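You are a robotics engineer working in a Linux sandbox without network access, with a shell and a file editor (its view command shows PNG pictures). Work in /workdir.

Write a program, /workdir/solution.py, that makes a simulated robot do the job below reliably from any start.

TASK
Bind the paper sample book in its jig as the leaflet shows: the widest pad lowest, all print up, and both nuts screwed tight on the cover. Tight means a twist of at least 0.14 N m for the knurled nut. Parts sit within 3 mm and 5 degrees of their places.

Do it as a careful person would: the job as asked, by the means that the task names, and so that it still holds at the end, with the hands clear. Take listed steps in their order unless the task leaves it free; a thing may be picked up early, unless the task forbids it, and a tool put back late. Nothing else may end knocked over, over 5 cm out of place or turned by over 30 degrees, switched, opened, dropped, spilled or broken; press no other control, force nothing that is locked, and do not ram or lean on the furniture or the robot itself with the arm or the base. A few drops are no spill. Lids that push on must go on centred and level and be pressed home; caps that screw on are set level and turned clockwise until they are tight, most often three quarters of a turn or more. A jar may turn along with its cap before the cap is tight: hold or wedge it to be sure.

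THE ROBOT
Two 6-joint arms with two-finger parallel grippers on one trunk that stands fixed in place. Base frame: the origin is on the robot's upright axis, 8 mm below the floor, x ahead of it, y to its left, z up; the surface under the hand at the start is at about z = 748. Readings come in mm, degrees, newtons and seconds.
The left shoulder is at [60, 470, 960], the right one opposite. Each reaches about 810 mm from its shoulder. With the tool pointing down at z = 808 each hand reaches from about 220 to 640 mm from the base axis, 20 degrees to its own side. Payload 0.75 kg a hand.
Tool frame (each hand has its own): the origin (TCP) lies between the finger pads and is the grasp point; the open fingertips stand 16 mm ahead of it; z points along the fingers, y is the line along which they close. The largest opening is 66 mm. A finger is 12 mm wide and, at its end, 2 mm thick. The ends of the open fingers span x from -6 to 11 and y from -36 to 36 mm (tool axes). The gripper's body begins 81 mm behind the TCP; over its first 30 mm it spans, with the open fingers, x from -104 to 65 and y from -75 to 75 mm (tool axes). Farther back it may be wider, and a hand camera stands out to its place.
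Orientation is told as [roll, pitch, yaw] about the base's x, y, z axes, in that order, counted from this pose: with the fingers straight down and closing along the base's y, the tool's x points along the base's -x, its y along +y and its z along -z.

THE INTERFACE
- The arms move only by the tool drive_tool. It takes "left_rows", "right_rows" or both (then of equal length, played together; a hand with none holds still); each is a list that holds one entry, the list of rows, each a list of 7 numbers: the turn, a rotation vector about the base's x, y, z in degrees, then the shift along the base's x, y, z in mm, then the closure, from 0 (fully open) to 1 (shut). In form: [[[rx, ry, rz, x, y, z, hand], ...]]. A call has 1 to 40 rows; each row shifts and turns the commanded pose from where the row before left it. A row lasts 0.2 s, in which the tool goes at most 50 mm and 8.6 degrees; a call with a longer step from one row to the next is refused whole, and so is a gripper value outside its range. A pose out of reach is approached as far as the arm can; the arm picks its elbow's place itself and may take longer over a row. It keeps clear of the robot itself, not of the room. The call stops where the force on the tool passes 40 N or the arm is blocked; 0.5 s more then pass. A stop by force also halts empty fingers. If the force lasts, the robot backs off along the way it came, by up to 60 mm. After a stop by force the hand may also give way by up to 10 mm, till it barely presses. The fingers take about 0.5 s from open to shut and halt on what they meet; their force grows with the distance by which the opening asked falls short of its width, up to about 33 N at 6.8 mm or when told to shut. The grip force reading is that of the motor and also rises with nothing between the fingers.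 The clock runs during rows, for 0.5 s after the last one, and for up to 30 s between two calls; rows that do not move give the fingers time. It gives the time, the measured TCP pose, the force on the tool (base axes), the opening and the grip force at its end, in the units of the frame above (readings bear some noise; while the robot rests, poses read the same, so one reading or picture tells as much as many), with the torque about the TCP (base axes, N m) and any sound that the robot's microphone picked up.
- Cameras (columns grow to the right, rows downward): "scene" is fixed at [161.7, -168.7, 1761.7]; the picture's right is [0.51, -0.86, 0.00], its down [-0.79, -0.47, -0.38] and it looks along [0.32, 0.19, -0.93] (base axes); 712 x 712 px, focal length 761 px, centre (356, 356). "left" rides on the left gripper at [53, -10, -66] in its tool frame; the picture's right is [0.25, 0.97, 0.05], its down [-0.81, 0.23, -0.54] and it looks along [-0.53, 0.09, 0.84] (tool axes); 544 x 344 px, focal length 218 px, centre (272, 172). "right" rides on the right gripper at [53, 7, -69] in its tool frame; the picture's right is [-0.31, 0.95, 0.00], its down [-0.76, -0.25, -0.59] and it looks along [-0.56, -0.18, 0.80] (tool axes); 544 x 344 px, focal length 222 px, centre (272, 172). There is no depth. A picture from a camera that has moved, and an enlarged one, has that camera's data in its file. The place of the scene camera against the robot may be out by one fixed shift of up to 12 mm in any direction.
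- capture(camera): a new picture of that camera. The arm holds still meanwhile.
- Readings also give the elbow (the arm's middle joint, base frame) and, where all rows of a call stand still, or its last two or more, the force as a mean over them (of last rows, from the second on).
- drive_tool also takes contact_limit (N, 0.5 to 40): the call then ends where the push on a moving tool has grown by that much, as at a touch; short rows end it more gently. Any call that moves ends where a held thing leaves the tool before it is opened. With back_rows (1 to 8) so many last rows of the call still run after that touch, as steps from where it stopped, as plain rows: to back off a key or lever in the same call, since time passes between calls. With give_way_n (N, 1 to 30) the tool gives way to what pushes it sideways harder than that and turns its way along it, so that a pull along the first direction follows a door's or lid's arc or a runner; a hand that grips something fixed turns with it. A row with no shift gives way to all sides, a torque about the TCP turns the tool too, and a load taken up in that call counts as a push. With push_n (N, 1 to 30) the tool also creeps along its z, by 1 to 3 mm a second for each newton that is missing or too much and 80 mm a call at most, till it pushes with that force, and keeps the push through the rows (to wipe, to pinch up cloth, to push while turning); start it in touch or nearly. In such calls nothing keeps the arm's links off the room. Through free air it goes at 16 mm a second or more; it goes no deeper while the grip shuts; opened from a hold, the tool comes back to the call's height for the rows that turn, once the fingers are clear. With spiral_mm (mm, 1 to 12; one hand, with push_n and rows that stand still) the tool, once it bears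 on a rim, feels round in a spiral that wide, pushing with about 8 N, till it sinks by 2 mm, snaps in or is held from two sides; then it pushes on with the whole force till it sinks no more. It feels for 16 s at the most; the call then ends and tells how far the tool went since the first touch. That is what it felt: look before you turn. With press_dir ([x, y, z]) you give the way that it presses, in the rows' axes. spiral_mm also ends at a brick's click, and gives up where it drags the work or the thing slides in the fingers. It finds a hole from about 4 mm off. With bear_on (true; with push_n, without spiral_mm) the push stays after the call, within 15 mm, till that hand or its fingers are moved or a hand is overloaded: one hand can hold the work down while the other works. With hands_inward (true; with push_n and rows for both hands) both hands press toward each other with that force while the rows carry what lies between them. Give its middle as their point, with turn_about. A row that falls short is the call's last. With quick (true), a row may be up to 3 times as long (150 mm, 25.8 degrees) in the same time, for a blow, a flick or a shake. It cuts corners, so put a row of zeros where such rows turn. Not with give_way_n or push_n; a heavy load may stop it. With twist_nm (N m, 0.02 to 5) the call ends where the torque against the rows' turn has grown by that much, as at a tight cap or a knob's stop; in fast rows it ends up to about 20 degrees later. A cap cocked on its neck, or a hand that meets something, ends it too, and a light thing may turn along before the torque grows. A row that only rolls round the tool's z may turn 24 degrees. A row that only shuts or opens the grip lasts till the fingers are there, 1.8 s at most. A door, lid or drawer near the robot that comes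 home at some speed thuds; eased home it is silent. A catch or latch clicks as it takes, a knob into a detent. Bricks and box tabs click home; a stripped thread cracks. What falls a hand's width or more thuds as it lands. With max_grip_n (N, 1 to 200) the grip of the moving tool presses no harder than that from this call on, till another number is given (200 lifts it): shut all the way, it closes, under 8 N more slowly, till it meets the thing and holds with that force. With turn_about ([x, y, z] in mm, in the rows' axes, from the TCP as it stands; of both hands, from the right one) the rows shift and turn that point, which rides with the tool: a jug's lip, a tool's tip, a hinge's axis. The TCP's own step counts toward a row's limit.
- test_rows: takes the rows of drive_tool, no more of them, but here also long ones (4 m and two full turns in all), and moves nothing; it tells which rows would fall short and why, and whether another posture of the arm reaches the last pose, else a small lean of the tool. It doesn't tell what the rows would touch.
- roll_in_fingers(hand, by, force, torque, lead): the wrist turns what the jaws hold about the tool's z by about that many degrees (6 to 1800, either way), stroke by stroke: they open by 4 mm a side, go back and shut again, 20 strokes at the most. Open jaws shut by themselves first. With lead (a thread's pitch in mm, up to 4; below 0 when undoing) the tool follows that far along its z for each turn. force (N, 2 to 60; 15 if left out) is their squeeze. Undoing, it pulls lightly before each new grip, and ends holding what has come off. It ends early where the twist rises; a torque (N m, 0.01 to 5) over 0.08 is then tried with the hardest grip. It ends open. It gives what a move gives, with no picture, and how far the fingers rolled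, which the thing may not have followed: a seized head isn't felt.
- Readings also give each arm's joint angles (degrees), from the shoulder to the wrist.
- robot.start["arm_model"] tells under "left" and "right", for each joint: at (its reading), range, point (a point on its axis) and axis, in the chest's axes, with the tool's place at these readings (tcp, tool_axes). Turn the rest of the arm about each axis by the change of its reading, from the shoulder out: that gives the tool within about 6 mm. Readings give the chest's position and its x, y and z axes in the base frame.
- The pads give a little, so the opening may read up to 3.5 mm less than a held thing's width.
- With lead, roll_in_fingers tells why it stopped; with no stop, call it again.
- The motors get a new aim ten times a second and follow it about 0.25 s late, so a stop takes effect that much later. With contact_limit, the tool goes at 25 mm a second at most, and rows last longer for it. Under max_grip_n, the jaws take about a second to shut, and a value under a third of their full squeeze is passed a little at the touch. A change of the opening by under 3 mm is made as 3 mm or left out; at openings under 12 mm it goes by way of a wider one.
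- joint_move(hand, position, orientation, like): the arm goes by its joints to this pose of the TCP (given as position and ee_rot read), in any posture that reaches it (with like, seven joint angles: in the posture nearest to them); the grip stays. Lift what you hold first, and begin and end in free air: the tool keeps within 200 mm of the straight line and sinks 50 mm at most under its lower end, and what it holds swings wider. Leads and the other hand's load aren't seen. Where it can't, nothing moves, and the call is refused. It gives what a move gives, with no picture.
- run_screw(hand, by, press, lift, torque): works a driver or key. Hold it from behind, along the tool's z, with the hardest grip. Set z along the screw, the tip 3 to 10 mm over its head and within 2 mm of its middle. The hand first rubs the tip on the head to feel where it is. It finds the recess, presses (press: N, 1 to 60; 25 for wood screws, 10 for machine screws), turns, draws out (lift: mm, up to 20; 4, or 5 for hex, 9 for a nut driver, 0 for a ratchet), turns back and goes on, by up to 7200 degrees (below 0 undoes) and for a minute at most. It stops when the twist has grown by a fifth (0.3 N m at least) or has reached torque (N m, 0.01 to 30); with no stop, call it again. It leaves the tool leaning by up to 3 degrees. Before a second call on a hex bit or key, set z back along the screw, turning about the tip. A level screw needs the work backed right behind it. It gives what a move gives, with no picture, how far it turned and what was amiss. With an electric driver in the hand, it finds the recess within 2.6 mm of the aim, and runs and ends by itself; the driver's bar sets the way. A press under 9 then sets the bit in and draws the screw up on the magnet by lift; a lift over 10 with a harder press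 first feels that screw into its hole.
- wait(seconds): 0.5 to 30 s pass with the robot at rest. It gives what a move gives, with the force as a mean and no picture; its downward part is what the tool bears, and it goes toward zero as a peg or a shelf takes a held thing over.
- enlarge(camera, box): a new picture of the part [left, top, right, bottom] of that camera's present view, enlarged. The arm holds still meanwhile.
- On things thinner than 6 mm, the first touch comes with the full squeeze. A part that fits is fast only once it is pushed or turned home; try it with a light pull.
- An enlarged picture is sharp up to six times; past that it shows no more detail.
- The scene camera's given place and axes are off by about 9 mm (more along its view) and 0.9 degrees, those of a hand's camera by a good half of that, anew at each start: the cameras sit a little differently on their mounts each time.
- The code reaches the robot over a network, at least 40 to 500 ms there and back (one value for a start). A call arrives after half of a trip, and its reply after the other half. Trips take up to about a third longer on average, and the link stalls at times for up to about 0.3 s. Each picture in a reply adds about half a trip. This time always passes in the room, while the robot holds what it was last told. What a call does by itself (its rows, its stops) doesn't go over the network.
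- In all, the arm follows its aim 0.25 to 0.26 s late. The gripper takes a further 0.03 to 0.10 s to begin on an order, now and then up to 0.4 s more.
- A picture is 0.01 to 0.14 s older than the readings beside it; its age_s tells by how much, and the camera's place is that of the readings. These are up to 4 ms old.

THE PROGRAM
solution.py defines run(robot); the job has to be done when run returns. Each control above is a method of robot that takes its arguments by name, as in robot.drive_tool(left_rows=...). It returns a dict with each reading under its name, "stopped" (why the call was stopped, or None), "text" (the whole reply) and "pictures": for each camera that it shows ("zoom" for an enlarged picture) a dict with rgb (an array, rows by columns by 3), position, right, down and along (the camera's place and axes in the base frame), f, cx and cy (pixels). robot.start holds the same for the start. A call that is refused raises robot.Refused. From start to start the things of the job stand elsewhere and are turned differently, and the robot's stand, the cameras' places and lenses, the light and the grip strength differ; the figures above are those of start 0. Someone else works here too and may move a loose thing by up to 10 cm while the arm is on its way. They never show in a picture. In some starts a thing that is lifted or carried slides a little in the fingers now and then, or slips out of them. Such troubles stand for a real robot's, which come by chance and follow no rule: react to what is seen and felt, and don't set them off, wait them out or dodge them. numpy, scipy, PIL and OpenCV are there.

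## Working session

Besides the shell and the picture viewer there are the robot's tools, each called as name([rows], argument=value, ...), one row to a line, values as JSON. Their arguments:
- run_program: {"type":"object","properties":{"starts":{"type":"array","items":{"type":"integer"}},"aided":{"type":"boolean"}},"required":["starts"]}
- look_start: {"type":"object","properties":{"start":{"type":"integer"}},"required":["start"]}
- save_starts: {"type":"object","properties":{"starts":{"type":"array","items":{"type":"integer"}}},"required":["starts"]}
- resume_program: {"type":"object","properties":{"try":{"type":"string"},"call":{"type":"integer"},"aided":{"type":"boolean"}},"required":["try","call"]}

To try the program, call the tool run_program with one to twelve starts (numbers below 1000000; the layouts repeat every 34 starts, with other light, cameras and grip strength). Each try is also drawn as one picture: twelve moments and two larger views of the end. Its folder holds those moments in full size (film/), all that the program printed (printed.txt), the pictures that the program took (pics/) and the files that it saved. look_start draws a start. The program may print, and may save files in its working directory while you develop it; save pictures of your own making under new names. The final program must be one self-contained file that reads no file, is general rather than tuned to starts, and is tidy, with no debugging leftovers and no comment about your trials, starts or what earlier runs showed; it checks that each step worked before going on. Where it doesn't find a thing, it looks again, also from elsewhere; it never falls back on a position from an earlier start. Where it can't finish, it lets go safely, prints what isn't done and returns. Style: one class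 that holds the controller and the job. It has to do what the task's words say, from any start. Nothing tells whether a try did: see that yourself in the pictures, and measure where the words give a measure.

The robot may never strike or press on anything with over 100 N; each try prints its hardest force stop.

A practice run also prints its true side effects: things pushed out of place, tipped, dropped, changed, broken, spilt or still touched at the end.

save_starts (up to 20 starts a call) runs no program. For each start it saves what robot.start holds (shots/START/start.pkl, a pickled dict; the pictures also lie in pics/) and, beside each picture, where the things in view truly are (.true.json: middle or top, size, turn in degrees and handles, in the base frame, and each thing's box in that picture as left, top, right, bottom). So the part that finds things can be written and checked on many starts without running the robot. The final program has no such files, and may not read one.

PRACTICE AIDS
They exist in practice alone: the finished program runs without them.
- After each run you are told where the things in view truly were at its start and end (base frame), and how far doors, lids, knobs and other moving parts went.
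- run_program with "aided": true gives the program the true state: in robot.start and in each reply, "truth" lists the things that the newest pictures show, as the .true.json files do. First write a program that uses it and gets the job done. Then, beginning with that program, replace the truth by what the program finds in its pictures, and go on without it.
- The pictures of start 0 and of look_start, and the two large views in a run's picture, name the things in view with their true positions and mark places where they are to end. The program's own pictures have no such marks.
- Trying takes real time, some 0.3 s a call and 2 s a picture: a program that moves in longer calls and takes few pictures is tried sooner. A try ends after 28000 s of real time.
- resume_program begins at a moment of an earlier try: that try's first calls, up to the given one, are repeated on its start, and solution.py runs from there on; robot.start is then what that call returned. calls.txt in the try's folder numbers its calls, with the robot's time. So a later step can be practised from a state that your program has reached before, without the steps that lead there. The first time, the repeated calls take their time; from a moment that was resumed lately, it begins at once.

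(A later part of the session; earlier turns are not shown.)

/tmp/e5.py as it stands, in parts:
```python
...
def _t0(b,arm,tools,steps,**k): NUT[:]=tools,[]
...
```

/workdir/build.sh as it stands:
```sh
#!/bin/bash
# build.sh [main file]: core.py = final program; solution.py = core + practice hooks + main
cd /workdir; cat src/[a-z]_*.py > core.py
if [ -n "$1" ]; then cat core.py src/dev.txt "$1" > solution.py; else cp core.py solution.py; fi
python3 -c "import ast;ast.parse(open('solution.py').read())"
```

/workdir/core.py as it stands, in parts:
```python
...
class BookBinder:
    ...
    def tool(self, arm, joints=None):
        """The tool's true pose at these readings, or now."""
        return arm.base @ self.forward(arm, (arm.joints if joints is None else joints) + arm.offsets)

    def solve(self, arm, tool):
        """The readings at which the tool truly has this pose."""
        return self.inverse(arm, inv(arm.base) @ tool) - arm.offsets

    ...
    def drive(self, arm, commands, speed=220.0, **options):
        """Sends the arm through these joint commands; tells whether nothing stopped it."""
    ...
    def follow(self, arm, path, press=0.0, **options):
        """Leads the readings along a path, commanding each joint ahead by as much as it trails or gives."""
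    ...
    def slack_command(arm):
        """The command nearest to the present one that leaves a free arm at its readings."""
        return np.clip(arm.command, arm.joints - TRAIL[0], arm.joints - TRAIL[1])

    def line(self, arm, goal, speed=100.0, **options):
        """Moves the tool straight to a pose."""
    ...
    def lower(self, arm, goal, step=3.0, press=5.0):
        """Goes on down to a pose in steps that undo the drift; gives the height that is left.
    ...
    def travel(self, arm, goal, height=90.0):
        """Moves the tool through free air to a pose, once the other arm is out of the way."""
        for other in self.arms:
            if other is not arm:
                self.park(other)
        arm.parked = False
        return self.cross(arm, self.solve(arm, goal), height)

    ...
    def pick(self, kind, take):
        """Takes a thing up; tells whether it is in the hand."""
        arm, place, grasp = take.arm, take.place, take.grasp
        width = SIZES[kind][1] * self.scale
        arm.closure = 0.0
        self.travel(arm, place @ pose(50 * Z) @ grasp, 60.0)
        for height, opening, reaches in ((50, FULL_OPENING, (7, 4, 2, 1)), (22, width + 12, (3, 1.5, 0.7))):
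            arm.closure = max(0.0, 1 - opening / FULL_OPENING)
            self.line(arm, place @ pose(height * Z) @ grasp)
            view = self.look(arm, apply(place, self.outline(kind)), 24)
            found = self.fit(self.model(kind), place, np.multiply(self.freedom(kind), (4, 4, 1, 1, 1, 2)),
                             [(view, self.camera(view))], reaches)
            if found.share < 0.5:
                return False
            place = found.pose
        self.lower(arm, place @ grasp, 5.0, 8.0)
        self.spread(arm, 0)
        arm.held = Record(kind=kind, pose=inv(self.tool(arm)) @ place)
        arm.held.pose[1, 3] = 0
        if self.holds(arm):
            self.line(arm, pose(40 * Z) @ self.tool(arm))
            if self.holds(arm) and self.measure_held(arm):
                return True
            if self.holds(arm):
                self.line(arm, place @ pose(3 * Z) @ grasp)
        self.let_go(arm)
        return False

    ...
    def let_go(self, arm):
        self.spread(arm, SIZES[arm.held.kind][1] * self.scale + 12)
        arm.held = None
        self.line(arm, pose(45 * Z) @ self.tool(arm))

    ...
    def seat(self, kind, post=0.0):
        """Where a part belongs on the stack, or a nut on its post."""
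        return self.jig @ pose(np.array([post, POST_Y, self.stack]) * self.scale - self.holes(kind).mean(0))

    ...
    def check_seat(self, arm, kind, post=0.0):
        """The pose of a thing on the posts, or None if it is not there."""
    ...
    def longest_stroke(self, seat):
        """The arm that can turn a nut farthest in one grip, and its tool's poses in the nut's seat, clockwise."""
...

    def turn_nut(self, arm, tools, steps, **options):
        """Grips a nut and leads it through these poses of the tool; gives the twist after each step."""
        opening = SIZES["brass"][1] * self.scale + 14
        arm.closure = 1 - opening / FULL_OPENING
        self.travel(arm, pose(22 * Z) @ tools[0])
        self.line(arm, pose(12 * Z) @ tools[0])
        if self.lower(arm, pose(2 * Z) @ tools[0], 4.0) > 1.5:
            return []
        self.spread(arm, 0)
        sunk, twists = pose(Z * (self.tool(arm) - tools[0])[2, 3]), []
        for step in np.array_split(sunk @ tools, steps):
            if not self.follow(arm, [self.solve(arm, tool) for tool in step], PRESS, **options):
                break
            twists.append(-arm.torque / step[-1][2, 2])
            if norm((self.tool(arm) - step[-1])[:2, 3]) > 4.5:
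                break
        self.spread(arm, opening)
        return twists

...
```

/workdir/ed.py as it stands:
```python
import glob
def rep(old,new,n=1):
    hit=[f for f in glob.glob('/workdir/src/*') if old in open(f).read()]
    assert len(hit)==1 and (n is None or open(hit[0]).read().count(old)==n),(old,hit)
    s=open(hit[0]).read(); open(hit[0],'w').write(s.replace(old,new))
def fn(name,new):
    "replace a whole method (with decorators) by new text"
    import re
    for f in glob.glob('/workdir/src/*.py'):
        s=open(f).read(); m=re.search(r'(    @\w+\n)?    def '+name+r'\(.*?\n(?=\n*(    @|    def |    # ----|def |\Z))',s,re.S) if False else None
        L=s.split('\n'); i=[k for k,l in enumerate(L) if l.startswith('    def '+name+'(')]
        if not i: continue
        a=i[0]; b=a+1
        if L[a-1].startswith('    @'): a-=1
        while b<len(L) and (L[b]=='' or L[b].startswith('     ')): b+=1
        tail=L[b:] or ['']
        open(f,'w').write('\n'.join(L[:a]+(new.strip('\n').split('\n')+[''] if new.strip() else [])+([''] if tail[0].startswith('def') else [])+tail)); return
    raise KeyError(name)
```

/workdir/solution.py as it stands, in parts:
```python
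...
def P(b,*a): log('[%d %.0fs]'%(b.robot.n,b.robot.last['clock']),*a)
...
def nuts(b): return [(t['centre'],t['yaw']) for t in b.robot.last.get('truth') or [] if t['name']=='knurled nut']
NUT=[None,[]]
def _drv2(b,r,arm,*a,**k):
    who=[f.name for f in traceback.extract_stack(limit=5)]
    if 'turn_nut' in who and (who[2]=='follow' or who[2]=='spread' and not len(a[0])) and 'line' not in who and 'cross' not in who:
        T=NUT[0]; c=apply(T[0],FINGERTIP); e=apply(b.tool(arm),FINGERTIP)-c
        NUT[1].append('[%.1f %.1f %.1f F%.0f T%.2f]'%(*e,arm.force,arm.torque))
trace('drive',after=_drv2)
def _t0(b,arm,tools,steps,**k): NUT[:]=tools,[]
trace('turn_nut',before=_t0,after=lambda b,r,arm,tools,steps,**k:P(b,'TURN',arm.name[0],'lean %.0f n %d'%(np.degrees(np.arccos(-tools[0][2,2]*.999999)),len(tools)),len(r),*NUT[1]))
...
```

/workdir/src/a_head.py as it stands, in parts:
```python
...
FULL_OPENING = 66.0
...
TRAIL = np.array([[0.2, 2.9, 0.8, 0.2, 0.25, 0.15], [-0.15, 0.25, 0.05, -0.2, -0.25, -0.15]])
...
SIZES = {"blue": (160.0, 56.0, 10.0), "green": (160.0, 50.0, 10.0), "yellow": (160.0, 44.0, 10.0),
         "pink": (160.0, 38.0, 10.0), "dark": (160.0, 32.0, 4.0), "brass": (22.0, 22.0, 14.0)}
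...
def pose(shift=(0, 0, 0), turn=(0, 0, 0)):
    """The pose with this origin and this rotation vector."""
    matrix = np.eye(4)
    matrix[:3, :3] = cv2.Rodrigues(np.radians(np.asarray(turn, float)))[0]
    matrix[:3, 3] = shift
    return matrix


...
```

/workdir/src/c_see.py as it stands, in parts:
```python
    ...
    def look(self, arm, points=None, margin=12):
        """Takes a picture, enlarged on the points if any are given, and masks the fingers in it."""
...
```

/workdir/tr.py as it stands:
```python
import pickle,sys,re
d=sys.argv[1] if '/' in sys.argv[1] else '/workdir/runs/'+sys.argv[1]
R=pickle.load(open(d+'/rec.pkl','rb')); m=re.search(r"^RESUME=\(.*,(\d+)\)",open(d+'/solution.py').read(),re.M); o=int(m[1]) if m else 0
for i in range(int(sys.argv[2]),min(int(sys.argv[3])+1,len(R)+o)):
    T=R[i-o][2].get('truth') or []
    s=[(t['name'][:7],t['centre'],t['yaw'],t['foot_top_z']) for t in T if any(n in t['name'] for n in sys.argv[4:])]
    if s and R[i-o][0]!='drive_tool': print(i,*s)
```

View /workdir/pics/a.png

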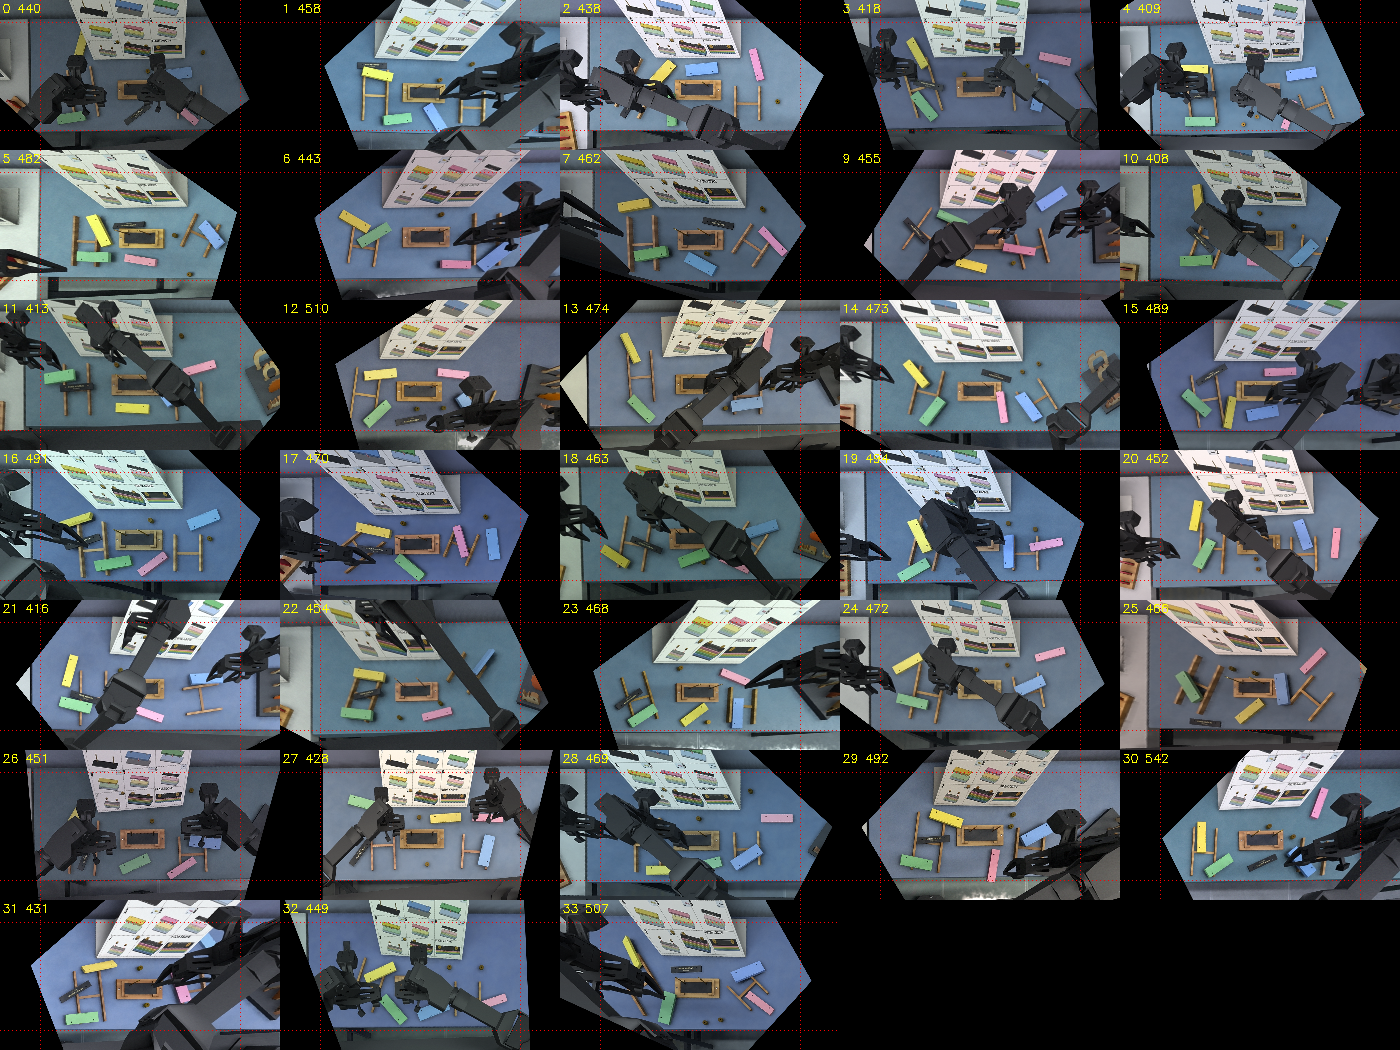

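```bash
cd /workdir && for r in 5 6; do grep "TURN\|SEAT brass\|FASTENED" runs/030_start$r/log.txt | awk '/TURN/ && $8<=1 {n++; next} {if(n)print "  ",n,"long strokes"; n=0; print}' | sed -E 's/\[[-0-9.]+ [-0-9.]+ ([-0-9.]+) F([-0-9]+) T([-0-9.]+)\]/\1|\3/g' | cut -c1-200; done; cat exp/brass.py; for r in 1 5 6; do sed -n '/ADDED dark/,$p' runs/030_start$r/log.txt | grep " fit " | awk '{printf "%s:%s ", substr($5,1,9), $7}'; echo; done
```

```text
[522 844s] SEAT brass [ 0.55  0.43  4.31 -0.02 -0.38  0.  ]
[534 878s] TURN l lean 0 n 68 1 -1.8|0.02 -3.2|0.01 -3.3|-0.03
[545 918s] TURN l lean 0 n 68 1 2.7|-0.02 0.5|0.03 0.4|0.01
[556 961s] TURN l lean 0 n 68 1 -0.3|0.01 -2.9|0.07 -2.9|-0.01
[568 1002s] TURN l lean 0 n 68 1 0.8|0.01 -0.9|0.04 -0.9|-0.04
[580 1042s] TURN l lean 0 n 66 1 1.3|-0.01 -1.6|0.08 -5.0|-0.02
[587 1052s] SEAT brass [-0.5  -0.77  1.34 -0.57  0.29  0.02]
[598 1094s] TURN l lean 0 n 68 1 -1.5|0.00 -3.5|0.05 -3.7|-0.05
[605 1104s] SEAT brass [-0.5  -0.83  0.49 -0.81  0.41  0.  ]
[620 1131s] TURN l lean 0 n 13 6 -1.4|-0.04 -2.8|0.05 -3.9|0.07 -3.8|0.18 -3.7|0.17 -3.8|0.24 -4.2|0.25 -4.9|0.03
[635 1154s] TURN l lean 0 n 13 6 -2.4|-0.01 -3.7|0.13 -4.2|0.06 -4.9|0.20 -5.1|0.13 -5.4|0.07 -5.4|0.21 -5.5|0.01
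[642 1168s] SEAT brass [ 0.04  0.22  0.75 -1.24 -0.97  0.03]
[642 1168s] FASTENED -55.0
[694 1244s] SEAT brass [-0.84  1.14  3.73 -1.05 -0.87 -0.01]
[706 1282s] TURN l lean 25 n 28 1 -2.9|-0.02 -3.9|0.05 -4.2|-0.02
[715 1306s] TURN l lean 25 n 28 1 -1.2|0.01 -3.2|0.07 -4.1|0.01
[724 1330s] TURN l lean 25 n 28 1 0.2|0.00 -1.3|0.04 -3.1|0.02
[733 1354s] TURN l lean 25 n 28 1 -0.9|0.01 -7.4|0.02 -9.4|0.05
[741 1376s] TURN l lean 25 n 28 1 2.5|-0.00 0.5|0.07 -0.9|0.02
[749 1399s] TURN l lean 25 n 28 1 2.2|-0.03 -0.8|0.05 -7.3|0.02
[758 1423s] TURN l lean 25 n 28 1 1.7|-0.01 -3.0|0.08 -8.1|0.06
[766 1446s] TURN l lean 25 n 28 1 -0.0|0.04 -2.8|0.02 -3.6|-0.02
[774 1468s] TURN l lean 25 n 28 1 -2.5|-0.01 -3.8|0.10 -4.8|-0.00
[783 1492s] TURN l lean 25 n 28 1 0.8|0.02 -2.4|0.06 -3.4|0.01
[790 1501s] SEAT brass [-0.47  0.24  1.31 -0.44  0.13  0.02]
[800 1527s] TURN l lean 25 n 28 1 2.1|0.00 1.0|0.06 -2.6|0.06
[809 1550s] TURN l lean 25 n 28 1 1.4|-0.02 -3.7|0.04 -4.9|-0.00
[816 1559s] SEAT brass [-0.4  -0.01  0.9  -0.38  0.19  0.01]
[830 1584s] TURN l lean 25 n 13 6 0.4|-0.02 0.5|-0.06 0.1|-0.06 -0.5|0.01 -0.7|-0.03 -0.7|-0.02 -0.9|0.03 -1.1|0.05
[844 1607s] TURN l lean 25 n 13 6 2.0|0.03 3.5|0.01 1.9|-0.02 1.4|0.00 1.2|0.02 1.3|0.02 1.2|0.03 1.0|0.02
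[860 1632s] TURN l lean 25 n 13 6 -1.2|0.02 -1.0|0.03 -0.5|-0.01 -1.2|0.03 -1.5|-0.01 -1.6|0.04 -1.6|0.01 -4.3|0.01
[873 1653s] TURN l lean 25 n 13 6 2.3|-0.01 2.6|-0.01 2.6|0.00 1.8|0.01 1.7|0.05 1.7|0.05 1.3|0.02 1.2|-0.03
[887 1676s] TURN l lean 25 n 13 6 -0.3|0.03 -0.2|-0.03 0.3|-0.01 -0.8|-0.01 -0.9|0.01 -1.2|0.04 -1.1|0.04 -1.3|-0.00
[901 1699s] TURN l lean 25 n 13 6 0.9|-0.03 1.1|-0.00 1.2|0.03 0.2|0.03 0.3|0.02 0.2|0.03 0.0|0.02 -0.1|0.05
[915 1722s] TURN l lean 25 n 13 6 0.9|0.05 1.4|-0.01 1.2|0.01 0.2|0.01 0.1|0.01 0.1|0.02 -0.3|0.01 -0.5|0.00
[929 1745s] TURN l lean 25 n 13 6 1.2|-0.02 1.8|-0.03 1.2|0.06 0.7|0.09 0.2|0.11 -1.2|0.11 -2.4|0.06 -2.7|0.02
[936 1754s] SEAT brass [-1.26 -0.74  0.46 -0.69  0.48  0.  ]
[950 1779s] TURN l lean 25 n 13 6 0.8|-0.04 0.4|0.03 0.5|0.09 -1.4|0.08 -2.8|0.10 -4.1|0.11 -6.0|0.04 -6.2|0.01
[963 1800s] TURN l lean 25 n 13 4 -2.2|-0.04 -2.7|-0.02 -3.3|0.05 -5.1|0.01 -7.1|0.09 -6.7|-0.01
[976 1820s] TURN l lean 25 n 13 5 -0.6|-0.04 -1.2|-0.05 -1.7|0.08 -3.3|0.09 -4.1|0.11 -7.0|0.02 -6.6|0.01
[988 1840s] TURN l lean 25 n 13 4 -0.9|-0.04 -1.5|-0.06 -2.1|0.06 -3.4|0.13 -5.6|0.07 -5.8|0.01
[1000 1859s] TURN l lean 25 n 13 4 1.6|0.08 0.3|-0.10 -0.1|0.11 -1.6|0.13 -3.9|0.07 -4.2|-0.02
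[1013 1880s] TURN l lean 25 n 13 4 1.2|-0.03 1.0|-0.11 0.8|0.05 -0.9|0.14 -2.2|0.05 -2.3|0.04
[1026 1900s] TURN l lean 25 n 13 4 -2.4|0.01 -2.7|-0.01 -3.3|0.17 -4.6|0.14 -6.9|0.03 -6.7|-0.01
[1040 1921s] TURN l lean 25 n 13 5 0.0|0.05 0.2|-0.01 -0.1|0.02 -1.8|0.14 -3.8|0.04 -4.8|0.11 -4.9|0.02
[1047 1932s] SEAT brass [ 0.49  1.04  0.04 -0.52  0.2   0.01]
[1061 1956s] TURN l lean 25 n 13 4 -1.1|0.05 -1.3|0.09 -1.8|-0.00 -2.7|0.21 -3.4|0.05 -3.5|-0.04
[1073 1975s] TURN l lean 25 n 13 4 1.3|-0.05 0.9|0.05 -0.4|-0.03 -1.4|0.12 -2.4|0.08 -2.2|0.00
[1087 1998s] TURN l lean 25 n 13 6 0.7|0.02 0.2|0.11 -0.3|0.01 -1.9|0.14 -3.2|0.08 -4.4|0.07 -5.2|0.15 -5.5|0.02
[1101 2021s] TURN l lean 25 n 13 6 0.9|-0.02 0.5|0.05 0.1|-0.01 -1.6|0.20 -3.4|0.11 -4.8|0.06 -5.1|0.11 -5.3|0.02
[1116 2045s] TURN l lean 25 n 13 6 1.6|-0.04 1.9|0.06 1.1|0.05 0.1|0.12 -1.8|0.16 -2.6|0.05 -3.6|0.22 -3.8|0.07
[1130 2068s] TURN l lean 25 n 13 6 1.5|0.01 1.5|0.05 1.0|0.01 -0.2|0.14 -2.2|0.08 -3.3|0.08 -4.4|0.16 -4.7|0.03
[1144 2091s] TURN l lean 25 n 13 6 2.0|0.01 1.6|0.13 1.1|0.08 -0.2|0.14 -1.9|0.10 -3.4|0.05 -4.3|0.19 -4.5|0.01
[1151 2100s] SEAT brass [-0.58 -0.35  0.22 -0.62  0.38  0.01]
[1151 2100s] FASTENED 55.0
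[412 736s] SEAT brass [-0.44  0.93  5.99 -0.73 -0.56  0.02]
[423 771s] TURN l lean 0 n 68 0 2.0|-0.01 1.5|-0.06 3.0|-0.03
[430 783s] SEAT brass [-0.86  0.36  5.16 -0.12 -0.64  0.  ]
[442 823s] TURN l lean 0 n 68 1 0.9|-0.01 -1.2|0.04 -1.7|-0.01
[453 852s] TURN l lean 0 n 68 0 2.4|-0.04 2.2|-0.08 2.4|0.02
[460 863s] SEAT brass [-1.17 -0.14  4.3  -0.1   0.03 -0.  ]
[470 887s] TURN l lean 0 n 68 0 -0.1|-0.00 -0.4|-0.03 1.0|-0.02
[477 900s] SEAT brass [-1.08 -0.24  4.62  0.29 -0.42 -0.01]
[488 937s] TURN l lean 0 n 68 1 0.5|0.02 -1.3|0.06 -1.6|-0.01
[501 983s] TURN l lean 0 n 68 1 -1.5|0.01 -2.8|0.01 -3.8|0.01
[512 1024s] TURN l lean 0 n 68 1 2.4|0.00 0.3|0.01 0.0|-0.03
[526 1071s] TURN l lean 0 n 68 1 -0.3|0.02 -2.6|0.03 -3.0|-0.02
[538 1114s] TURN l lean 0 n 68 1 0.4|-0.00 -0.9|0.01 -2.0|-0.01
[549 1148s] TURN l lean 0 n 26 1 1.0|-0.03 0.0|0.03 0.1|0.05
[556 1160s] SEAT brass [-1.11 -0.39  0.12 -0.1  -0.66  0.01]
[571 1191s] TURN l lean 0 n 13 6 4.5|-0.00 4.3|0.04 4.3|0.05 4.2|0.02 4.3|0.01 4.4|0.05 4.3|0.01 4.4|0.01
[585 1216s] TURN l lean 0 n 13 6 1.7|-0.01 1.5|0.05 1.5|0.03 1.4|0.02 1.6|0.10 1.3|0.10 1.2|0.04 0.5|0.01
[599 1240s] TURN l lean 0 n 13 6 2.3|-0.01 2.0|0.06 1.9|0.06 1.6|0.07 1.5|0.06 1.9|0.05 2.1|0.13 2.2|0.01
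[615 1268s] TURN l lean 0 n 13 6 -0.0|0.06 -0.4|0.17 -0.2|0.24 -1.0|0.13 -2.0|0.16 -1.9|0.29 -1.9|0.31 -1.8|-0.02
[629 1292s] TURN l lean 0 n 13 6 -5.1|0.05 -6.3|0.18 -7.2|0.10 -7.3|0.07 -7.3|0.11 -7.3|0.08 -7.1|0.05 -6.8|-0.01
[642 1316s] TURN l lean 0 n 13 6 -0.8|0.02 -2.0|0.26 -3.1|0.12 -3.5|0.14 -3.9|0.34 -4.4|0.17 -4.6|0.11 -4.3|0.03
[650 1335s] SEAT brass [-1.17  0.25  0.33 -1.56  1.74 -0.02]
[650 1335s] FASTENED -55.0
[769 1570s] SEAT brass [-0.69  0.5   5.8  -0.9   0.41 -0.  ]
[779 1610s] TURN r lean 0 n 68 1 1.6|-0.01 0.1|-0.02 0.2|0.01
[794 1660s] TURN r lean 0 n 68 1 -0.7|0.05 -2.0|0.02 -3.6|-0.03
[806 1704s] TURN r lean 0 n 68 1 -0.3|0.01 -2.1|-0.04 -2.0|0.00
[818 1748s] TURN r lean 0 n 68 1 1.4|0.03 -0.0|0.04 -0.5|0.06
[830 1791s] TURN r lean 0 n 68 1 1.8|0.02 -0.3|0.02 -0.8|0.01
[842 1833s] TURN r lean 0 n 68 1 -0.5|0.00 -2.2|0.03 -2.0|-0.02
[853 1876s] TURN r lean 0 n 64 1 1.8|-0.10 0.2|0.04 -0.8|0.03
[860 1887s] SEAT brass [ 0.61 -0.35  0.79 -0.57  0.9  -0.  ]
[874 1915s] TURN r lean 0 n 13 6 -0.9|0.06 -1.1|0.03 -1.2|0.01 -1.3|0.05 -1.3|0.03 -1.3|-0.01 -1.3|-0.03 -2.7|0.04
[889 1941s] TURN r lean 0 n 13 6 -1.8|-0.04 -2.6|0.04 -2.6|0.01 -2.6|0.01 -2.6|-0.00 -2.4|0.05 -2.4|0.04 -3.2|0.04
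[904 1966s] TURN r lean 0 n 13 6 -1.4|0.00 -1.4|0.06 -1.6|0.04 -1.7|0.02 -1.6|0.08 -1.6|0.06 -1.8|-0.01 -5.7|0.02
[918 1991s] TURN r lean 0 n 13 6 -0.9|0.04 -1.1|0.03 -1.1|0.03 -1.3|0.04 -1.2|0.02 -1.3|0.09 -1.3|0.15 -3.2|-0.01
[932 2015s] TURN r lean 0 n 13 6 1.0|0.04 0.8|0.21 0.6|0.28 -0.6|0.13 -1.4|0.06 -2.1|0.22 -3.2|0.18 -5.9|0.01
[946 2039s] TURN r lean 0 n 13 6 -0.6|0.05 -2.4|0.04 -3.1|0.26 -3.9|0.23 -4.6|0.08 -4.8|0.30 -5.5|0.26 -6.7|-0.08
[953 2052s] SEAT brass [ 0.16 -0.27  0.03 -0.49  0.48 -0.  ]
[953 2052s] FASTENED 55.0
import sys,pickle,glob; sys.path.insert(0,'/workdir')
import solution as S; from solution import *; from mont import mont
b=BookBinder.__new__(BookBinder)
def load(f):
    d=pickle.load(open(f,'rb')); b.scale,b.stack=d['scale'],d['stack']
    d['views']=[(Record(**{**v,'rgb':v['rgb'].astype(np.float32)}),c) for v,c in d['views']]; return Record(**d)
if __name__=='__main__':
    for f in sorted(glob.glob('/workdir/runs/02[89]*/d*.pkl')):
        d=load(f); v,c=d.views[0]
        if d.kind=='brass':
            p=b.sample(v.rgb,b.pixels(v,apply(inv(c)@d.result,b.model('brass')(Z*100)[0][:48,2])));p=p[np.argsort(p[:,0])]; print(f[14:],p[[4,24,43]].round().tolist())
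measure:0.95 pick:1.00 pick:0.85 measure_h:0.81 measure_h:0.81 sight_pos:0.59 measure_h:0.83 measure_h:0.79 measure_h:0.71 measure_h:0.78 measure_h:0.64 measure_h:0.63 check_sea:1.00 check_sea:0.07 
measure:0.16 measure:0.13 measure:0.98 pick:0.86 pick:0.69 measure_h:0.87 measure_h:0.89 measure_h:0.87 measure_h:0.84 measure:0.99 pick:0.75 pick:0.65 measure_h:0.65 measure_h:0.62 sight_pos:0.59 measure_h:0.58 measure_h:0.56 measure_h:0.79 measure_h:0.79 check_sea:0.99 check_sea:0.99 check_sea:0.96 check_sea:0.94 measure:1.00 pick:1.00 pick:1.00 measure_h:0.96 measure_h:0.98 sight_pos:0.38 measure_h:0.89 measure_h:0.89 measure_h:0.79 measure_h:0.81 measure_h:0.86 measure_h:0.86 check_sea:0.97 check_sea:0.98 check_sea:0.98 check_sea:0.99 sight_jig:0.64 check_sea:0.98 check_sea:0.99 
measure:0.92 pick:1.00 pick:0.85 measure_h:0.62 measure_h:0.62 sight_pos:0.46 measure_h:0.62 measure_h:0.65 measure_h:0.75 measure_h:0.75 check_sea:0.97 check_sea:0.99 check_sea:0.99 check_sea:0.99 check_sea:0.97 check_sea:0.87 measure:0.08 measure:0.11 measure:0.12 measure:0.17 measure:0.96 pick:0.00 measure:0.99 pick:1.00 pick:1.00 measure_h:0.81 measure_h:0.81 sight_pos:0.41 measure_h:0.61 measure_h:0.64 measure_h:0.62 measure_h:0.68 measure_h:0.66 measure_h:0.68 check_sea:0.97 check_sea:0.98 check_sea:0.97 
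```

```bash
cd /workdir && for c in 605 642 790 816 936 1047 1151; do python3 tr.py 030_start5 $c $c nut; done; echo; for c in 556 650 860 953; do python3 tr.py 030_start6 $c $c nut; done; grep "TURN" runs/030_start5/log.txt | tail -9 | cut -c1-300; ls runs/030_start5/state*
```

```text
605 ('knurled', [292.0, -151.0, 751.0], 17.0, [744.0, 758.0]) ('knurled', [500.0, 148.0, 806.0], -159.0, [799.0, 813.0])
642 ('knurled', [292.0, -151.0, 751.0], 17.0, [744.0, 758.0]) ('knurled', [502.0, 147.0, 806.0], 157.0, [799.0, 813.0])
790 ('knurled', [497.0, 40.0, 807.0], 4.0, [800.0, 814.0]) ('knurled', [501.0, 148.0, 806.0], 158.0, [799.0, 813.0])
816 ('knurled', [497.0, 40.0, 807.0], 108.0, [800.0, 814.0]) ('knurled', [501.0, 147.0, 806.0], 158.0, [799.0, 813.0])
936 ('knurled', [496.0, 40.0, 806.0], 19.0, [799.0, 813.0]) ('knurled', [501.0, 148.0, 806.0], 158.0, [799.0, 813.0])
1047 ('knurled', [498.0, 39.0, 806.0], 4.0, [799.0, 813.0]) ('knurled', [502.0, 146.0, 806.0], 158.0, [799.0, 813.0])
1151 ('knurled', [496.0, 40.0, 806.0], 0.0, [799.0, 813.0]) ('knurled', [502.0, 147.0, 806.0], 158.0, [799.0, 813.0])

556 ('knurled', [466.0, 52.0, 810.0], -116.0, [803.0, 817.0])
650 ('knurled', [466.0, 52.0, 810.0], -9.0, [803.0, 817.0])
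860 ('knurled', [453.0, -57.0, 810.0], -82.0, [803.0, 817.0]) ('knurled', [467.0, 51.0, 810.0], -9.0, [803.0, 817.0])
953 ('knurled', [453.0, -56.0, 810.0], 16.0, [803.0, 817.0]) ('knurled', [467.0, 51.0, 810.0], -9.0, [803.0, 817.0])
[1026 1900s] TURN l lean 25 n 13 4 [-0.9 -0.4 -2.4 F1 T0.01] [-3.2 1.3 -2.7 F3 T-0.01] [-3.6 2.2 -3.3 F3 T0.17] [-2.7 2.9 -4.6 F12 T0.14] [-2.4 4.9 -6.9 F9 T0.03] [-1.5 5.2 -6.7 F0 T-0.01]
[1040 1921s] TURN l lean 25 n 13 5 [0.3 -1.0 0.0 F2 T0.05] [-2.0 0.4 0.2 F1 T-0.01] [-2.8 2.0 -0.1 F3 T0.02] [-2.1 2.3 -1.8 F10 T0.14] [-1.7 3.8 -3.8 F10 T0.04] [-1.0 5.3 -4.8 F9 T0.11] [-0.5 5.5 -4.9 F0 T0.02]
[1061 1956s] TURN l lean 25 n 13 4 [-0.0 0.0 -1.1 F0 T0.05] [-2.9 0.9 -1.3 F3 T0.09] [-3.3 2.2 -1.8 F3 T-0.00] [-3.0 2.8 -2.7 F11 T0.21] [-2.0 4.7 -3.4 F9 T0.05] [-2.5 4.2 -3.5 F1 T-0.04]
[1073 1975s] TURN l lean 25 n 13 4 [-0.5 0.1 1.3 F0 T-0.05] [-3.1 1.1 0.9 F3 T0.05] [-3.8 2.2 -0.4 F1 T-0.03] [-3.3 2.9 -1.4 F11 T0.12] [-2.3 4.6 -2.4 F10 T0.08] [-2.7 4.0 -2.2 F0 T0.00]
[1087 1998s] TURN l lean 25 n 13 6 [-0.1 0.7 0.7 F1 T0.02] [-2.7 1.7 0.2 F4 T0.11] [-3.2 2.6 -0.3 F4 T0.01] [-2.6 2.5 -1.9 F10 T0.14] [-2.4 2.9 -3.2 F8 T0.08] [-2.0 3.7 -4.4 F8 T0.07] [-1.6 4.5 -5.2 F9 T0.15] [-1.2 5.0 -5.5 F-1 T0.02]
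[1101 2021s] TURN l lean 25 n 13 6 [0.0 0.5 0.9 F0 T-0.02] [-1.9 1.1 0.5 F3 T0.05] [-3.0 2.4 0.1 F3 T-0.01] [-2.0 2.4 -1.6 F11 T0.20] [-1.8 2.2 -3.4 F7 T0.11] [-1.9 2.9 -4.8 F8 T0.06] [-1.6 4.1 -5.1 F8 T0.11] [-1.2 4.5 -5.3 F-0 T0.02]
[1116 2045s] TURN l lean 25 n 13 6 [2.1 -0.8 1.6 F1 T-0.04] [-1.3 0.7 1.9 F1 T0.06] [-1.8 1.6 1.1 F2 T0.05] [-1.7 2.0 0.1 F12 T0.12] [-1.4 1.7 -1.8 F8 T0.16] [-1.4 2.5 -2.6 F8 T0.05] [-1.3 2.5 -3.6 F9 T0.22] [-1.1 2.9 -3.8 F1 T0.07]
[1130 2068s] TURN l lean 25 n 13 6 [0.0 0.5 1.5 F-0 T0.01] [-1.8 1.1 1.5 F3 T0.05] [-2.7 2.1 1.0 F3 T0.01] [-2.5 2.7 -0.2 F10 T0.14] [-2.1 2.7 -2.2 F9 T0.08] [-1.8 3.5 -3.3 F7 T0.08] [-1.7 4.4 -4.4 F8 T0.16] [-1.4 4.8 -4.7 F0 T0.03]
[1144 2091s] TURN l lean 25 n 13 6 [-0.3 0.7 2.0 F1 T0.01] [-2.0 1.1 1.6 F2 T0.13] [-2.7 2.3 1.1 F3 T0.08] [-2.5 2.7 -0.2 F10 T0.14] [-2.1 2.9 -1.9 F8 T0.10] [-1.7 3.4 -3.4 F7 T0.05] [-1.6 4.2 -4.3 F9 T0.19] [-1.3 4.6 -4.5 F-1 T0.01]
runs/030_start5/state0081.pkl
runs/030_start5/state0185.pkl
runs/030_start5/state0248.pkl
runs/030_start5/state0300.pkl
runs/030_start5/state0359.pkl
runs/030_start5/state0436.pkl
runs/030_start5/state0642.pkl
runs/030_start5/state1151.pkl
```

```bash
cd /workdir
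python3 - <<'E'
from ed import *
fn('spread','''
    def relax(self, arm):
        """Takes back the part of the command that only presses."""
        self.drive(arm, [(3 * self.slack_command(arm) + arm.joints - TRAIL.mean(0)) / 4])

    def spread(self, arm, opening):
        arm.closure = float(np.clip(1 - opening / FULL_OPENING, 0, 1))
        self.drive(arm, [])
''')
rep('''        self.spread(arm, 0)
        arm.held = Record''','''        self.relax(arm)
        self.spread(arm, 0)
        arm.held = Record''')
rep('''        self.spread(arm, SIZES[arm.held.kind][1] * self.scale + 12)''','''        self.relax(arm)
        self.spread(arm, SIZES[arm.held.kind][1] * self.scale + 12)''')
fn('holds','''
    def holds(self, arm, kind=None):
        """Whether the fingers stand as far apart as the thing is wide, less what their pads give."""
        return abs(arm.opening + 1.1 - SIZES[kind or arm.held.kind][1] * self.scale) < 3
''')
fn('turn_nut','''
    def straddle(self, arm, tool):
        """Sets the open fingers on both sides of a nut on its post; tells whether they got there."""
        arm.closure = 1 - (SIZES["brass"][1] * self.scale + 14) / FULL_OPENING
        for _ in range(4):
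            self.travel(arm, pose(24 * Z) @ tool)
            self.line(arm, pose(13 * Z) @ tool)
            if -4 < self.lower(arm, pose(0.5 * Z) @ tool, 3.5) < 1 and norm((self.tool(arm) - tool)[:2, 3]) < 2.2:
                return True
        return False

    def turn_nut(self, arm, tools, step):
        """Grips a nut and leads it through these poses of the tool, so many at a time; gives the twists."""
        if not self.straddle(arm, tools[0]):
            return []
        opening, twists = arm.opening, []
        self.spread(arm, 0)
        shift = Z * (self.tool(arm) - tools[0])[2, 3]
        for part in np.split(tools, range(step + 1, len(tools), step)) if self.holds(arm, "brass") else ():
            free = self.follow(arm, [self.solve(arm, pose(shift) @ tool) for tool in part], PRESS)
            twists.append(-arm.torque / part[-1][2, 2])
            drift = (self.tool(arm) - part[-1])[:3, 3]
            shift[:2] -= GAIN * drift[:2]
            if not free or norm(drift[:2]) > 4.5 or not -7 < drift[2] < shift[2] + 2.5:
                break
        self.relax(arm)
        self.spread(arm, opening)
        return twists
''')
rep("def _t0(b,arm,tools,steps,**k): NUT[:]=tools,[]","def _t0(b,arm,tools,steps,**k): NUT[:]=tools,[]")
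rep("and 'line' not in who and 'cross' not in who","and 'line' not in who and 'cross' not in who and 'straddle' not in who")
E
cat > exp/m5.py <<'E'
RESUME=('030_start5',1151)
def main(b):
    global PRESS,GAIN
    post=55.; arm,hold=b.longest_stroke(b.seat('brass',post)); m=len(hold)//2
    for PRESS,GAIN in ((7,0),(7,.5),(4,.5),(2,.5)):
        nut=b.check_seat(arm,'brass',post); seat=b.seat('brass',post); off=(inv(seat)@nut)[:3,3]
        P(b,'VARIANT',PRESS,GAIN,nuts(b))
        for _ in range(4):
            b.turn_nut(arm,seat@pose(off)@hold[m-1:m+9],1); b.look(arm); P(b,'   ',nuts(b))
        b.line(arm,pose(40*Z)@b.tool(arm))
E
./build.sh exp/m5.py
```

```text
(no output)
```

resume_program(try="030_start5", call=1151, aided=true)

```text
start 5: the program ran to its end; ended at 2575 s after 334 calls; force stops 0; side effects: none; picture: runs/031_start5/film.png
truly, at the start (base frame, mm): sample pad middle [485.0, -271.0, 761.0], turned -140.0 degrees; sample pad middle [392.0, 320.0, 761.0], turned 86.0 degrees; sample pad middle [522.0, 293.0, 758.0], turned -159.0 degrees; sample pad middle [370.0, 100.0, 749.0], turned 79.0 degrees; front cover middle [552.0, 157.0, 750.0], turned 92.0 degrees; knurled nut middle [292.0, -151.0, 751.0], turned 17.0 degrees; knurled nut middle [491.0, -81.0, 751.0], turned -35.0 degrees; back board middle [482.0, 94.0, 780.0], turned -92.0 degrees; paper rest middle [488.0, -209.0, 750.0], turned -116.0 degrees; paper rest middle [475.0, 376.0, 750.0], turned -94.0 degrees
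truly, at the end (base frame, mm): sample pad middle [482.0, 93.0, 761.0], turned -92.0 degrees; sample pad middle [484.0, 93.0, 771.0], turned -92.0 degrees; sample pad middle [488.0, 93.0, 780.0], turned -92.0 degrees; sample pad middle [491.0, 93.0, 790.0], turned -92.0 degrees; front cover middle [493.0, 93.0, 797.0], turned -92.0 degrees; knurled nut middle [496.0, 39.0, 806.0], turned -80.0 degrees; leaflet middle [738.0, 67.0, 878.0], turned -91.0 degrees; paper rest middle [488.0, -209.0, 750.0], turned -116.0 degrees; paper rest middle [475.0, 376.0, 750.0], turned -94.0 degrees; small leg frame middle [461.0, -597.0, 805.0], turned -66.0 degrees; dinosaur skull middle [337.0, -612.0, 774.0], turned -66.0 degrees; neck frill middle [407.0, -622.0, 790.0], turned -66.0 degrees; large leg frame middle [516.0, -573.0, 810.0], turned -66.0 degrees; horn piece middle [377.0, -703.0, 779.0], turned -66.0 degrees; leg holder middle [434.0, -610.0, 752.0], turned -66.0 degrees
```

```bash
cd /workdir && grep -v " fit " runs/031_start5/log.txt | sed -E 's/\[([-0-9.]+) ([-0-9.]+) ([-0-9.]+) F([-0-9]+) T(-?)0.([0-9.]+)\]/\1,\2,\3|\5\6/g; s/\(\[50[0-9.]+, 14[^)]*\)//' | cut -c1-260
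```

```text
[1157 2109s] SEAT brass [-0.38 -0.3   0.24 -0.45  0.42  0.01]
[1157 2109s] VARIANT 7 0 [([496.0, 40.0, 806.0], 0.0), ]
[1174 2135s] TURN l lean 25 n 10 9 -1.0,1.0,-0.7|-02 -0.8,1.0,-1.5|08 -0.9,1.4,-2.3|16 -0.9,1.9,-3.1|10 -1.1,2.5,-3.7|08 -0.7,3.1,-4.4|04 -0.8,3.8,-5.0|13 -0.5,4.1,-5.2|13 -0.4,4.8,-5.6|12 0.0,5.7,-6.0|11 0.2,6.0,-6.2|03
[1175 2135s]     [([496.0, 40.0, 806.0], -1.0), ]
[1193 2161s] TURN l lean 25 n 10 9 1.1,-0.3,-0.1|-08 0.6,0.0,-0.5|13 0.1,0.5,-0.9|16 -0.3,1.3,-1.2|07 -0.2,1.7,-1.9|10 -0.7,2.4,-2.5|03 -0.5,3.4,-2.8|01 -0.3,3.7,-3.6|10 -0.3,4.2,-3.9|14 0.0,5.1,-4.6|13 0.2,5.5,-4.9|-01
[1194 2161s]     [([496.0, 40.0, 806.0], -1.0), ]
[1217 2194s] TURN l lean 25 n 10 9 0.6,-0.5,0.3|01 0.0,-0.0,-0.5|09 -0.5,0.8,-0.7|17 -0.7,1.5,-1.4|11 -0.8,2.0,-1.7|10 -0.6,2.7,-2.1|07 -0.5,3.1,-3.2|04 -0.3,3.3,-3.6|11 -0.0,3.9,-4.1|17 0.5,4.9,-4.4|15 0.5,5.4,-4.6|-02
[1218 2194s]     [([497.0, 40.0, 806.0], -2.0), ]
[1235 2219s] TURN l lean 25 n 10 9 0.0,-0.1,0.4|-08 0.0,0.4,-0.2|10 -0.6,1.1,-0.7|15 -0.4,1.7,-1.4|13 -0.7,2.2,-2.4|09 -0.6,2.7,-3.1|05 -0.3,3.0,-3.7|01 -0.3,3.2,-4.3|15 -0.1,3.9,-4.5|16 0.3,4.8,-5.2|12 0.5,5.1,-5.3|01
[1236 2219s]     [([497.0, 40.0, 806.0], -3.0), ]
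[1243 2229s] SEAT brass [-0.22  0.16 -0.01 -0.64  0.18  0.01]
[1243 2229s] VARIANT 7 0.5 [([497.0, 40.0, 806.0], -3.0), ]
[1260 2257s] TURN l lean 25 n 10 9 -0.0,0.2,-2.5|03 -0.0,0.3,-2.9|11 -0.2,0.6,-3.3|15 -0.6,0.9,-4.5|09 -0.6,0.9,-5.9|10 -0.6,0.9,-6.4|08 -0.3,1.3,-6.4|07 -0.2,1.3,-6.3|12 0.3,1.2,-6.5|10 0.5,1.3,-6.5|18 2.3,1.9,-5.9|02
[1261 2257s]     [([496.0, 40.0, 806.0], -26.0), ]
[1277 2280s] TURN l lean 25 n 10 9 -0.9,1.1,-1.7|02 -0.6,1.0,-2.7|09 -0.8,1.2,-4.1|12 -1.1,1.5,-5.2|06 -0.7,1.8,-6.4|04 -0.4,1.2,-6.6|04 -0.0,1.2,-6.7|09 0.1,1.0,-6.7|13 0.2,0.8,-6.7|09 0.5,1.0,-6.7|13 2.1,1.6,-6.2|04
[1278 2280s]     [([496.0, 40.0, 806.0], -46.0), ]
[1294 2304s] TURN l lean 25 n 10 9 -0.4,0.6,0.4|05 -0.4,0.6,-0.6|07 -0.7,0.7,-2.0|-00 -0.8,1.3,-2.9|07 -0.7,1.5,-3.3|16 -0.5,1.5,-4.3|12 -0.2,1.5,-5.3|11 -0.1,1.4,-6.4|11 -0.0,1.3,-6.6|12 0.2,1.4,-6.5|09 1.8,2.3,-6.3|-00
[1295 2304s]     [([496.0, 40.0, 806.0], -55.0), ]
[1312 2328s] TURN l lean 25 n 10 9 -0.3,0.3,-1.4|00 -0.7,0.5,-2.3|12 -1.0,1.0,-3.1|08 -0.8,1.8,-4.2|08 -0.7,1.8,-5.2|01 -0.5,1.3,-6.0|07 -0.2,1.4,-6.5|04 0.0,1.3,-6.6|18 0.4,1.2,-6.7|14 0.4,1.2,-6.8|14 2.7,2.2,-6.2|00
[1313 2328s]     [([496.0, 40.0, 806.0], -72.0), ]
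[1320 2338s] SEAT brass [-0.33 -0.56 -0.02 -0.62  0.24  0.  ]
[1320 2338s] VARIANT 4 0.5 [([496.0, 40.0, 806.0], -72.0), ]
[1339 2369s] TURN l lean 25 n 10 9 1.1,-0.1,-1.2|04 0.9,0.6,-1.4|05 0.3,1.1,-1.8|08 0.1,1.1,-2.3|10 0.4,1.1,-2.8|19 0.3,0.9,-3.2|16 0.3,1.5,-3.4|11 0.6,1.0,-3.9|03 0.3,1.4,-4.4|08 0.5,1.0,-4.6|24 0.7,1.3,-4.7|-01
[1340 2369s]     [([496.0, 39.0, 806.0], -72.0), ]
[1358 2395s] TURN l lean 25 n 10 9 0.8,0.5,-0.7|00 0.5,0.8,-1.2|07 0.4,1.0,-1.9|02 0.1,1.1,-2.3|11 0.1,1.3,-2.6|20 0.1,1.5,-3.1|17 0.4,1.3,-3.9|12 0.5,1.0,-4.4|08 0.8,0.6,-4.7|05 0.7,0.7,-4.9|12 0.8,1.0,-5.3|02
[1359 2395s]     [([496.0, 39.0, 806.0], -73.0), ]
[1382 2428s] TURN l lean 25 n 10 9 -0.0,0.5,0.6|01 -0.1,0.8,0.1|09 -0.0,0.9,-0.7|03 0.1,0.8,-0.9|12 0.3,0.5,-1.2|18 0.2,1.2,-1.9|15 0.3,1.1,-2.3|10 0.5,1.0,-2.8|06 0.4,0.5,-3.2|01 0.5,0.4,-3.4|11 0.6,0.3,-3.4|04
[1383 2428s]     [([496.0, 39.0, 806.0], -73.0), ]
[1401 2454s] TURN l lean 25 n 10 9 0.9,-0.4,-0.1|-06 0.8,-0.0,-0.5|06 0.3,0.7,-0.7|01 0.3,0.6,-1.3|11 0.5,0.4,-1.7|22 0.4,0.3,-2.3|17 0.3,0.4,-2.8|15 0.4,1.1,-2.9|03 0.6,1.3,-3.8|03 0.7,1.0,-4.0|13 0.9,1.3,-3.9|01
[1402 2454s]     [([496.0, 40.0, 806.0], -73.0), ]
[1409 2464s] SEAT brass [-0.49 -0.39  0.13 -0.6   0.38  0.01]
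[1409 2464s] VARIANT 2 0.5 [([496.0, 40.0, 806.0], -73.0), ]
[1431 2500s] TURN l lean 25 n 10 9 -1.1,1.2,0.9|-00 -0.4,0.7,0.2|04 0.2,0.2,-0.4|-01 0.5,0.2,-0.6|10 0.1,0.4,-0.9|10 0.3,0.4,-1.4|14 0.3,0.2,-1.9|11 0.3,0.6,-2.1|03 0.3,0.4,-2.5|04 0.4,0.0,-2.6|16 0.6,0.7,-2.9|00
[1432 2500s]     [([496.0, 39.0, 806.0], -73.0), ]
[1447 2522s] TURN l lean 25 n 10 9 -0.4,0.1,-0.6|00 0.2,0.0,-1.2|03 0.1,0.1,-1.7|-01 0.4,0.1,-2.0|11 0.2,0.5,-2.4|15 -0.0,0.8,-2.7|11 0.1,1.0,-3.0|14 0.2,0.8,-3.7|10 0.4,1.1,-3.9|01 0.6,0.4,-4.2|18 0.8,0.8,-4.5|-02
[1448 2522s]     [([496.0, 39.0, 806.0], -73.0), ]
[1466 2549s] TURN l lean 25 n 10 9 -1.2,0.7,-0.1|01 -0.2,0.1,-0.4|05 0.2,0.2,-1.2|-02 0.4,-0.2,-1.7|12 0.2,0.2,-1.9|18 0.1,0.3,-2.3|14 0.2,0.9,-2.7|15 0.2,0.7,-3.3|07 0.3,0.5,-3.5|06 0.4,0.6,-3.7|16 0.9,1.1,-3.9|02
[1467 2549s]     [([496.0, 39.0, 806.0], -73.0), ]
[1483 2573s] TURN l lean 25 n 10 9 -1.5,1.7,-3.4|-00 -0.3,1.0,-4.2|00 0.2,0.6,-4.9|06 0.4,0.3,-5.1|15 0.6,0.4,-5.5|31 0.8,0.6,-5.7|12 0.8,1.1,-6.0|08 0.9,1.2,-6.8|07 1.1,0.9,-6.7|09 0.9,1.0,-6.6|14 2.3,1.9,-6.2|01
[1484 2573s]     [([496.0, 39.0, 805.0], -80.0), ]
[1485 2575s] end cpu 13
```

```bash
cd /workdir && cat > exp/m5.py <<'E'
RESUME=('030_start5',1151)
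def stroke(b,arm,tools,press):
    b.straddle(arm,tools[0]); op=arm.opening; b.spread(arm,0); shift=Z*(b.tool(arm)-tools[0])[2,3]; out=[]
    for T in tools[1:]:
        b.follow(arm,[b.solve(arm,pose(shift)@T)],press); d=(b.tool(arm)-T)[:3,3]; shift[:2]-=.5*d[:2]; t=-arm.torque/T[2,2]; o=arm.opening
        r=b.robot.capture(camera=arm.name); y=[n['yaw'] for n in r['truth'] if n['name']=='knurled nut' and abs(n['centre'][1]-T[1,3])<30]
        out.append('%.0f|%.2f|%.1f|%s'%(d[2],t,o,int(y[0]) if y else '?'))
    b.relax(arm); b.spread(arm,op); P(b,*out)
def main(b):
    post=-55.; arm,hold=b.longest_stroke(b.seat('brass',post)); m=len(hold)//2
    nut=b.check_seat(arm,'brass',post); seat=b.seat('brass',post); off=(inv(seat)@nut)[:3,3]
    for dz,sg in ((0,1),(-4.5,1),(-4.5,1),(0,1),(0,-1),(0,-1),(0,-1)):
        P(b,'dz',dz,'dir',sg); stroke(b,arm,seat@pose(off+Z*dz)@hold[m-6:m+7][::sg],4 if dz==0 else 7)
E
./build.sh exp/m5.py
```

```text
(no output)
```

resume_program(try="030_start5", call=1151, aided=true)

```text
start 5: the program ran to its end; ended at 2338 s after 244 calls; force stops 0; side effects: none; picture: runs/032_start5/film.png
truly, at the start (base frame, mm): sample pad middle [485.0, -271.0, 761.0], turned -140.0 degrees; sample pad middle [392.0, 320.0, 761.0], turned 86.0 degrees; sample pad middle [522.0, 293.0, 758.0], turned -159.0 degrees; sample pad middle [370.0, 100.0, 749.0], turned 79.0 degrees; front cover middle [552.0, 157.0, 750.0], turned 92.0 degrees; knurled nut middle [292.0, -151.0, 751.0], turned 17.0 degrees; knurled nut middle [491.0, -81.0, 751.0], turned -35.0 degrees; back board middle [482.0, 94.0, 780.0], turned -92.0 degrees; paper rest middle [488.0, -209.0, 750.0], turned -116.0 degrees; paper rest middle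 [475.0, 376.0, 750.0], turned -94.0 degrees
truly, at the end (base frame, mm): sample pad middle [482.0, 94.0, 761.0], turned -92.0 degrees; sample pad middle [485.0, 94.0, 771.0], turned -92.0 degrees; sample pad middle [488.0, 93.0, 780.0], turned -91.0 degrees; sample pad middle [491.0, 93.0, 790.0], turned -91.0 degrees; front cover middle [494.0, 93.0, 797.0], turned -91.0 degrees; knurled nut middle [497.0, 40.0, 806.0], turned 4.0 degrees; knurled nut middle [501.0, 147.0, 806.0], turned 100.0 degrees; back board middle [482.0, 94.0, 779.0], turned -92.0 degrees; leaflet middle [738.0, 67.0, 878.0], turned -91.0 degrees; paper rest middle [475.0, 376.0, 750.0], turned -94.0 degrees; small leg frame middle [461.0, -597.0, 805.0], turned -66.0 degrees; paper rest middle [488.0, -209.0, 750.0], turned -116.0 degrees; dinosaur skull middle [337.0, -612.0, 774.0], turned -66.0 degrees; neck frill middle [407.0, -622.0, 790.0], turned -66.0 degrees; large leg frame middle [516.0, -573.0, 810.0], turned -66.0 degrees; horn piece middle [377.0, -703.0, 779.0], turned -66.0 degrees
```

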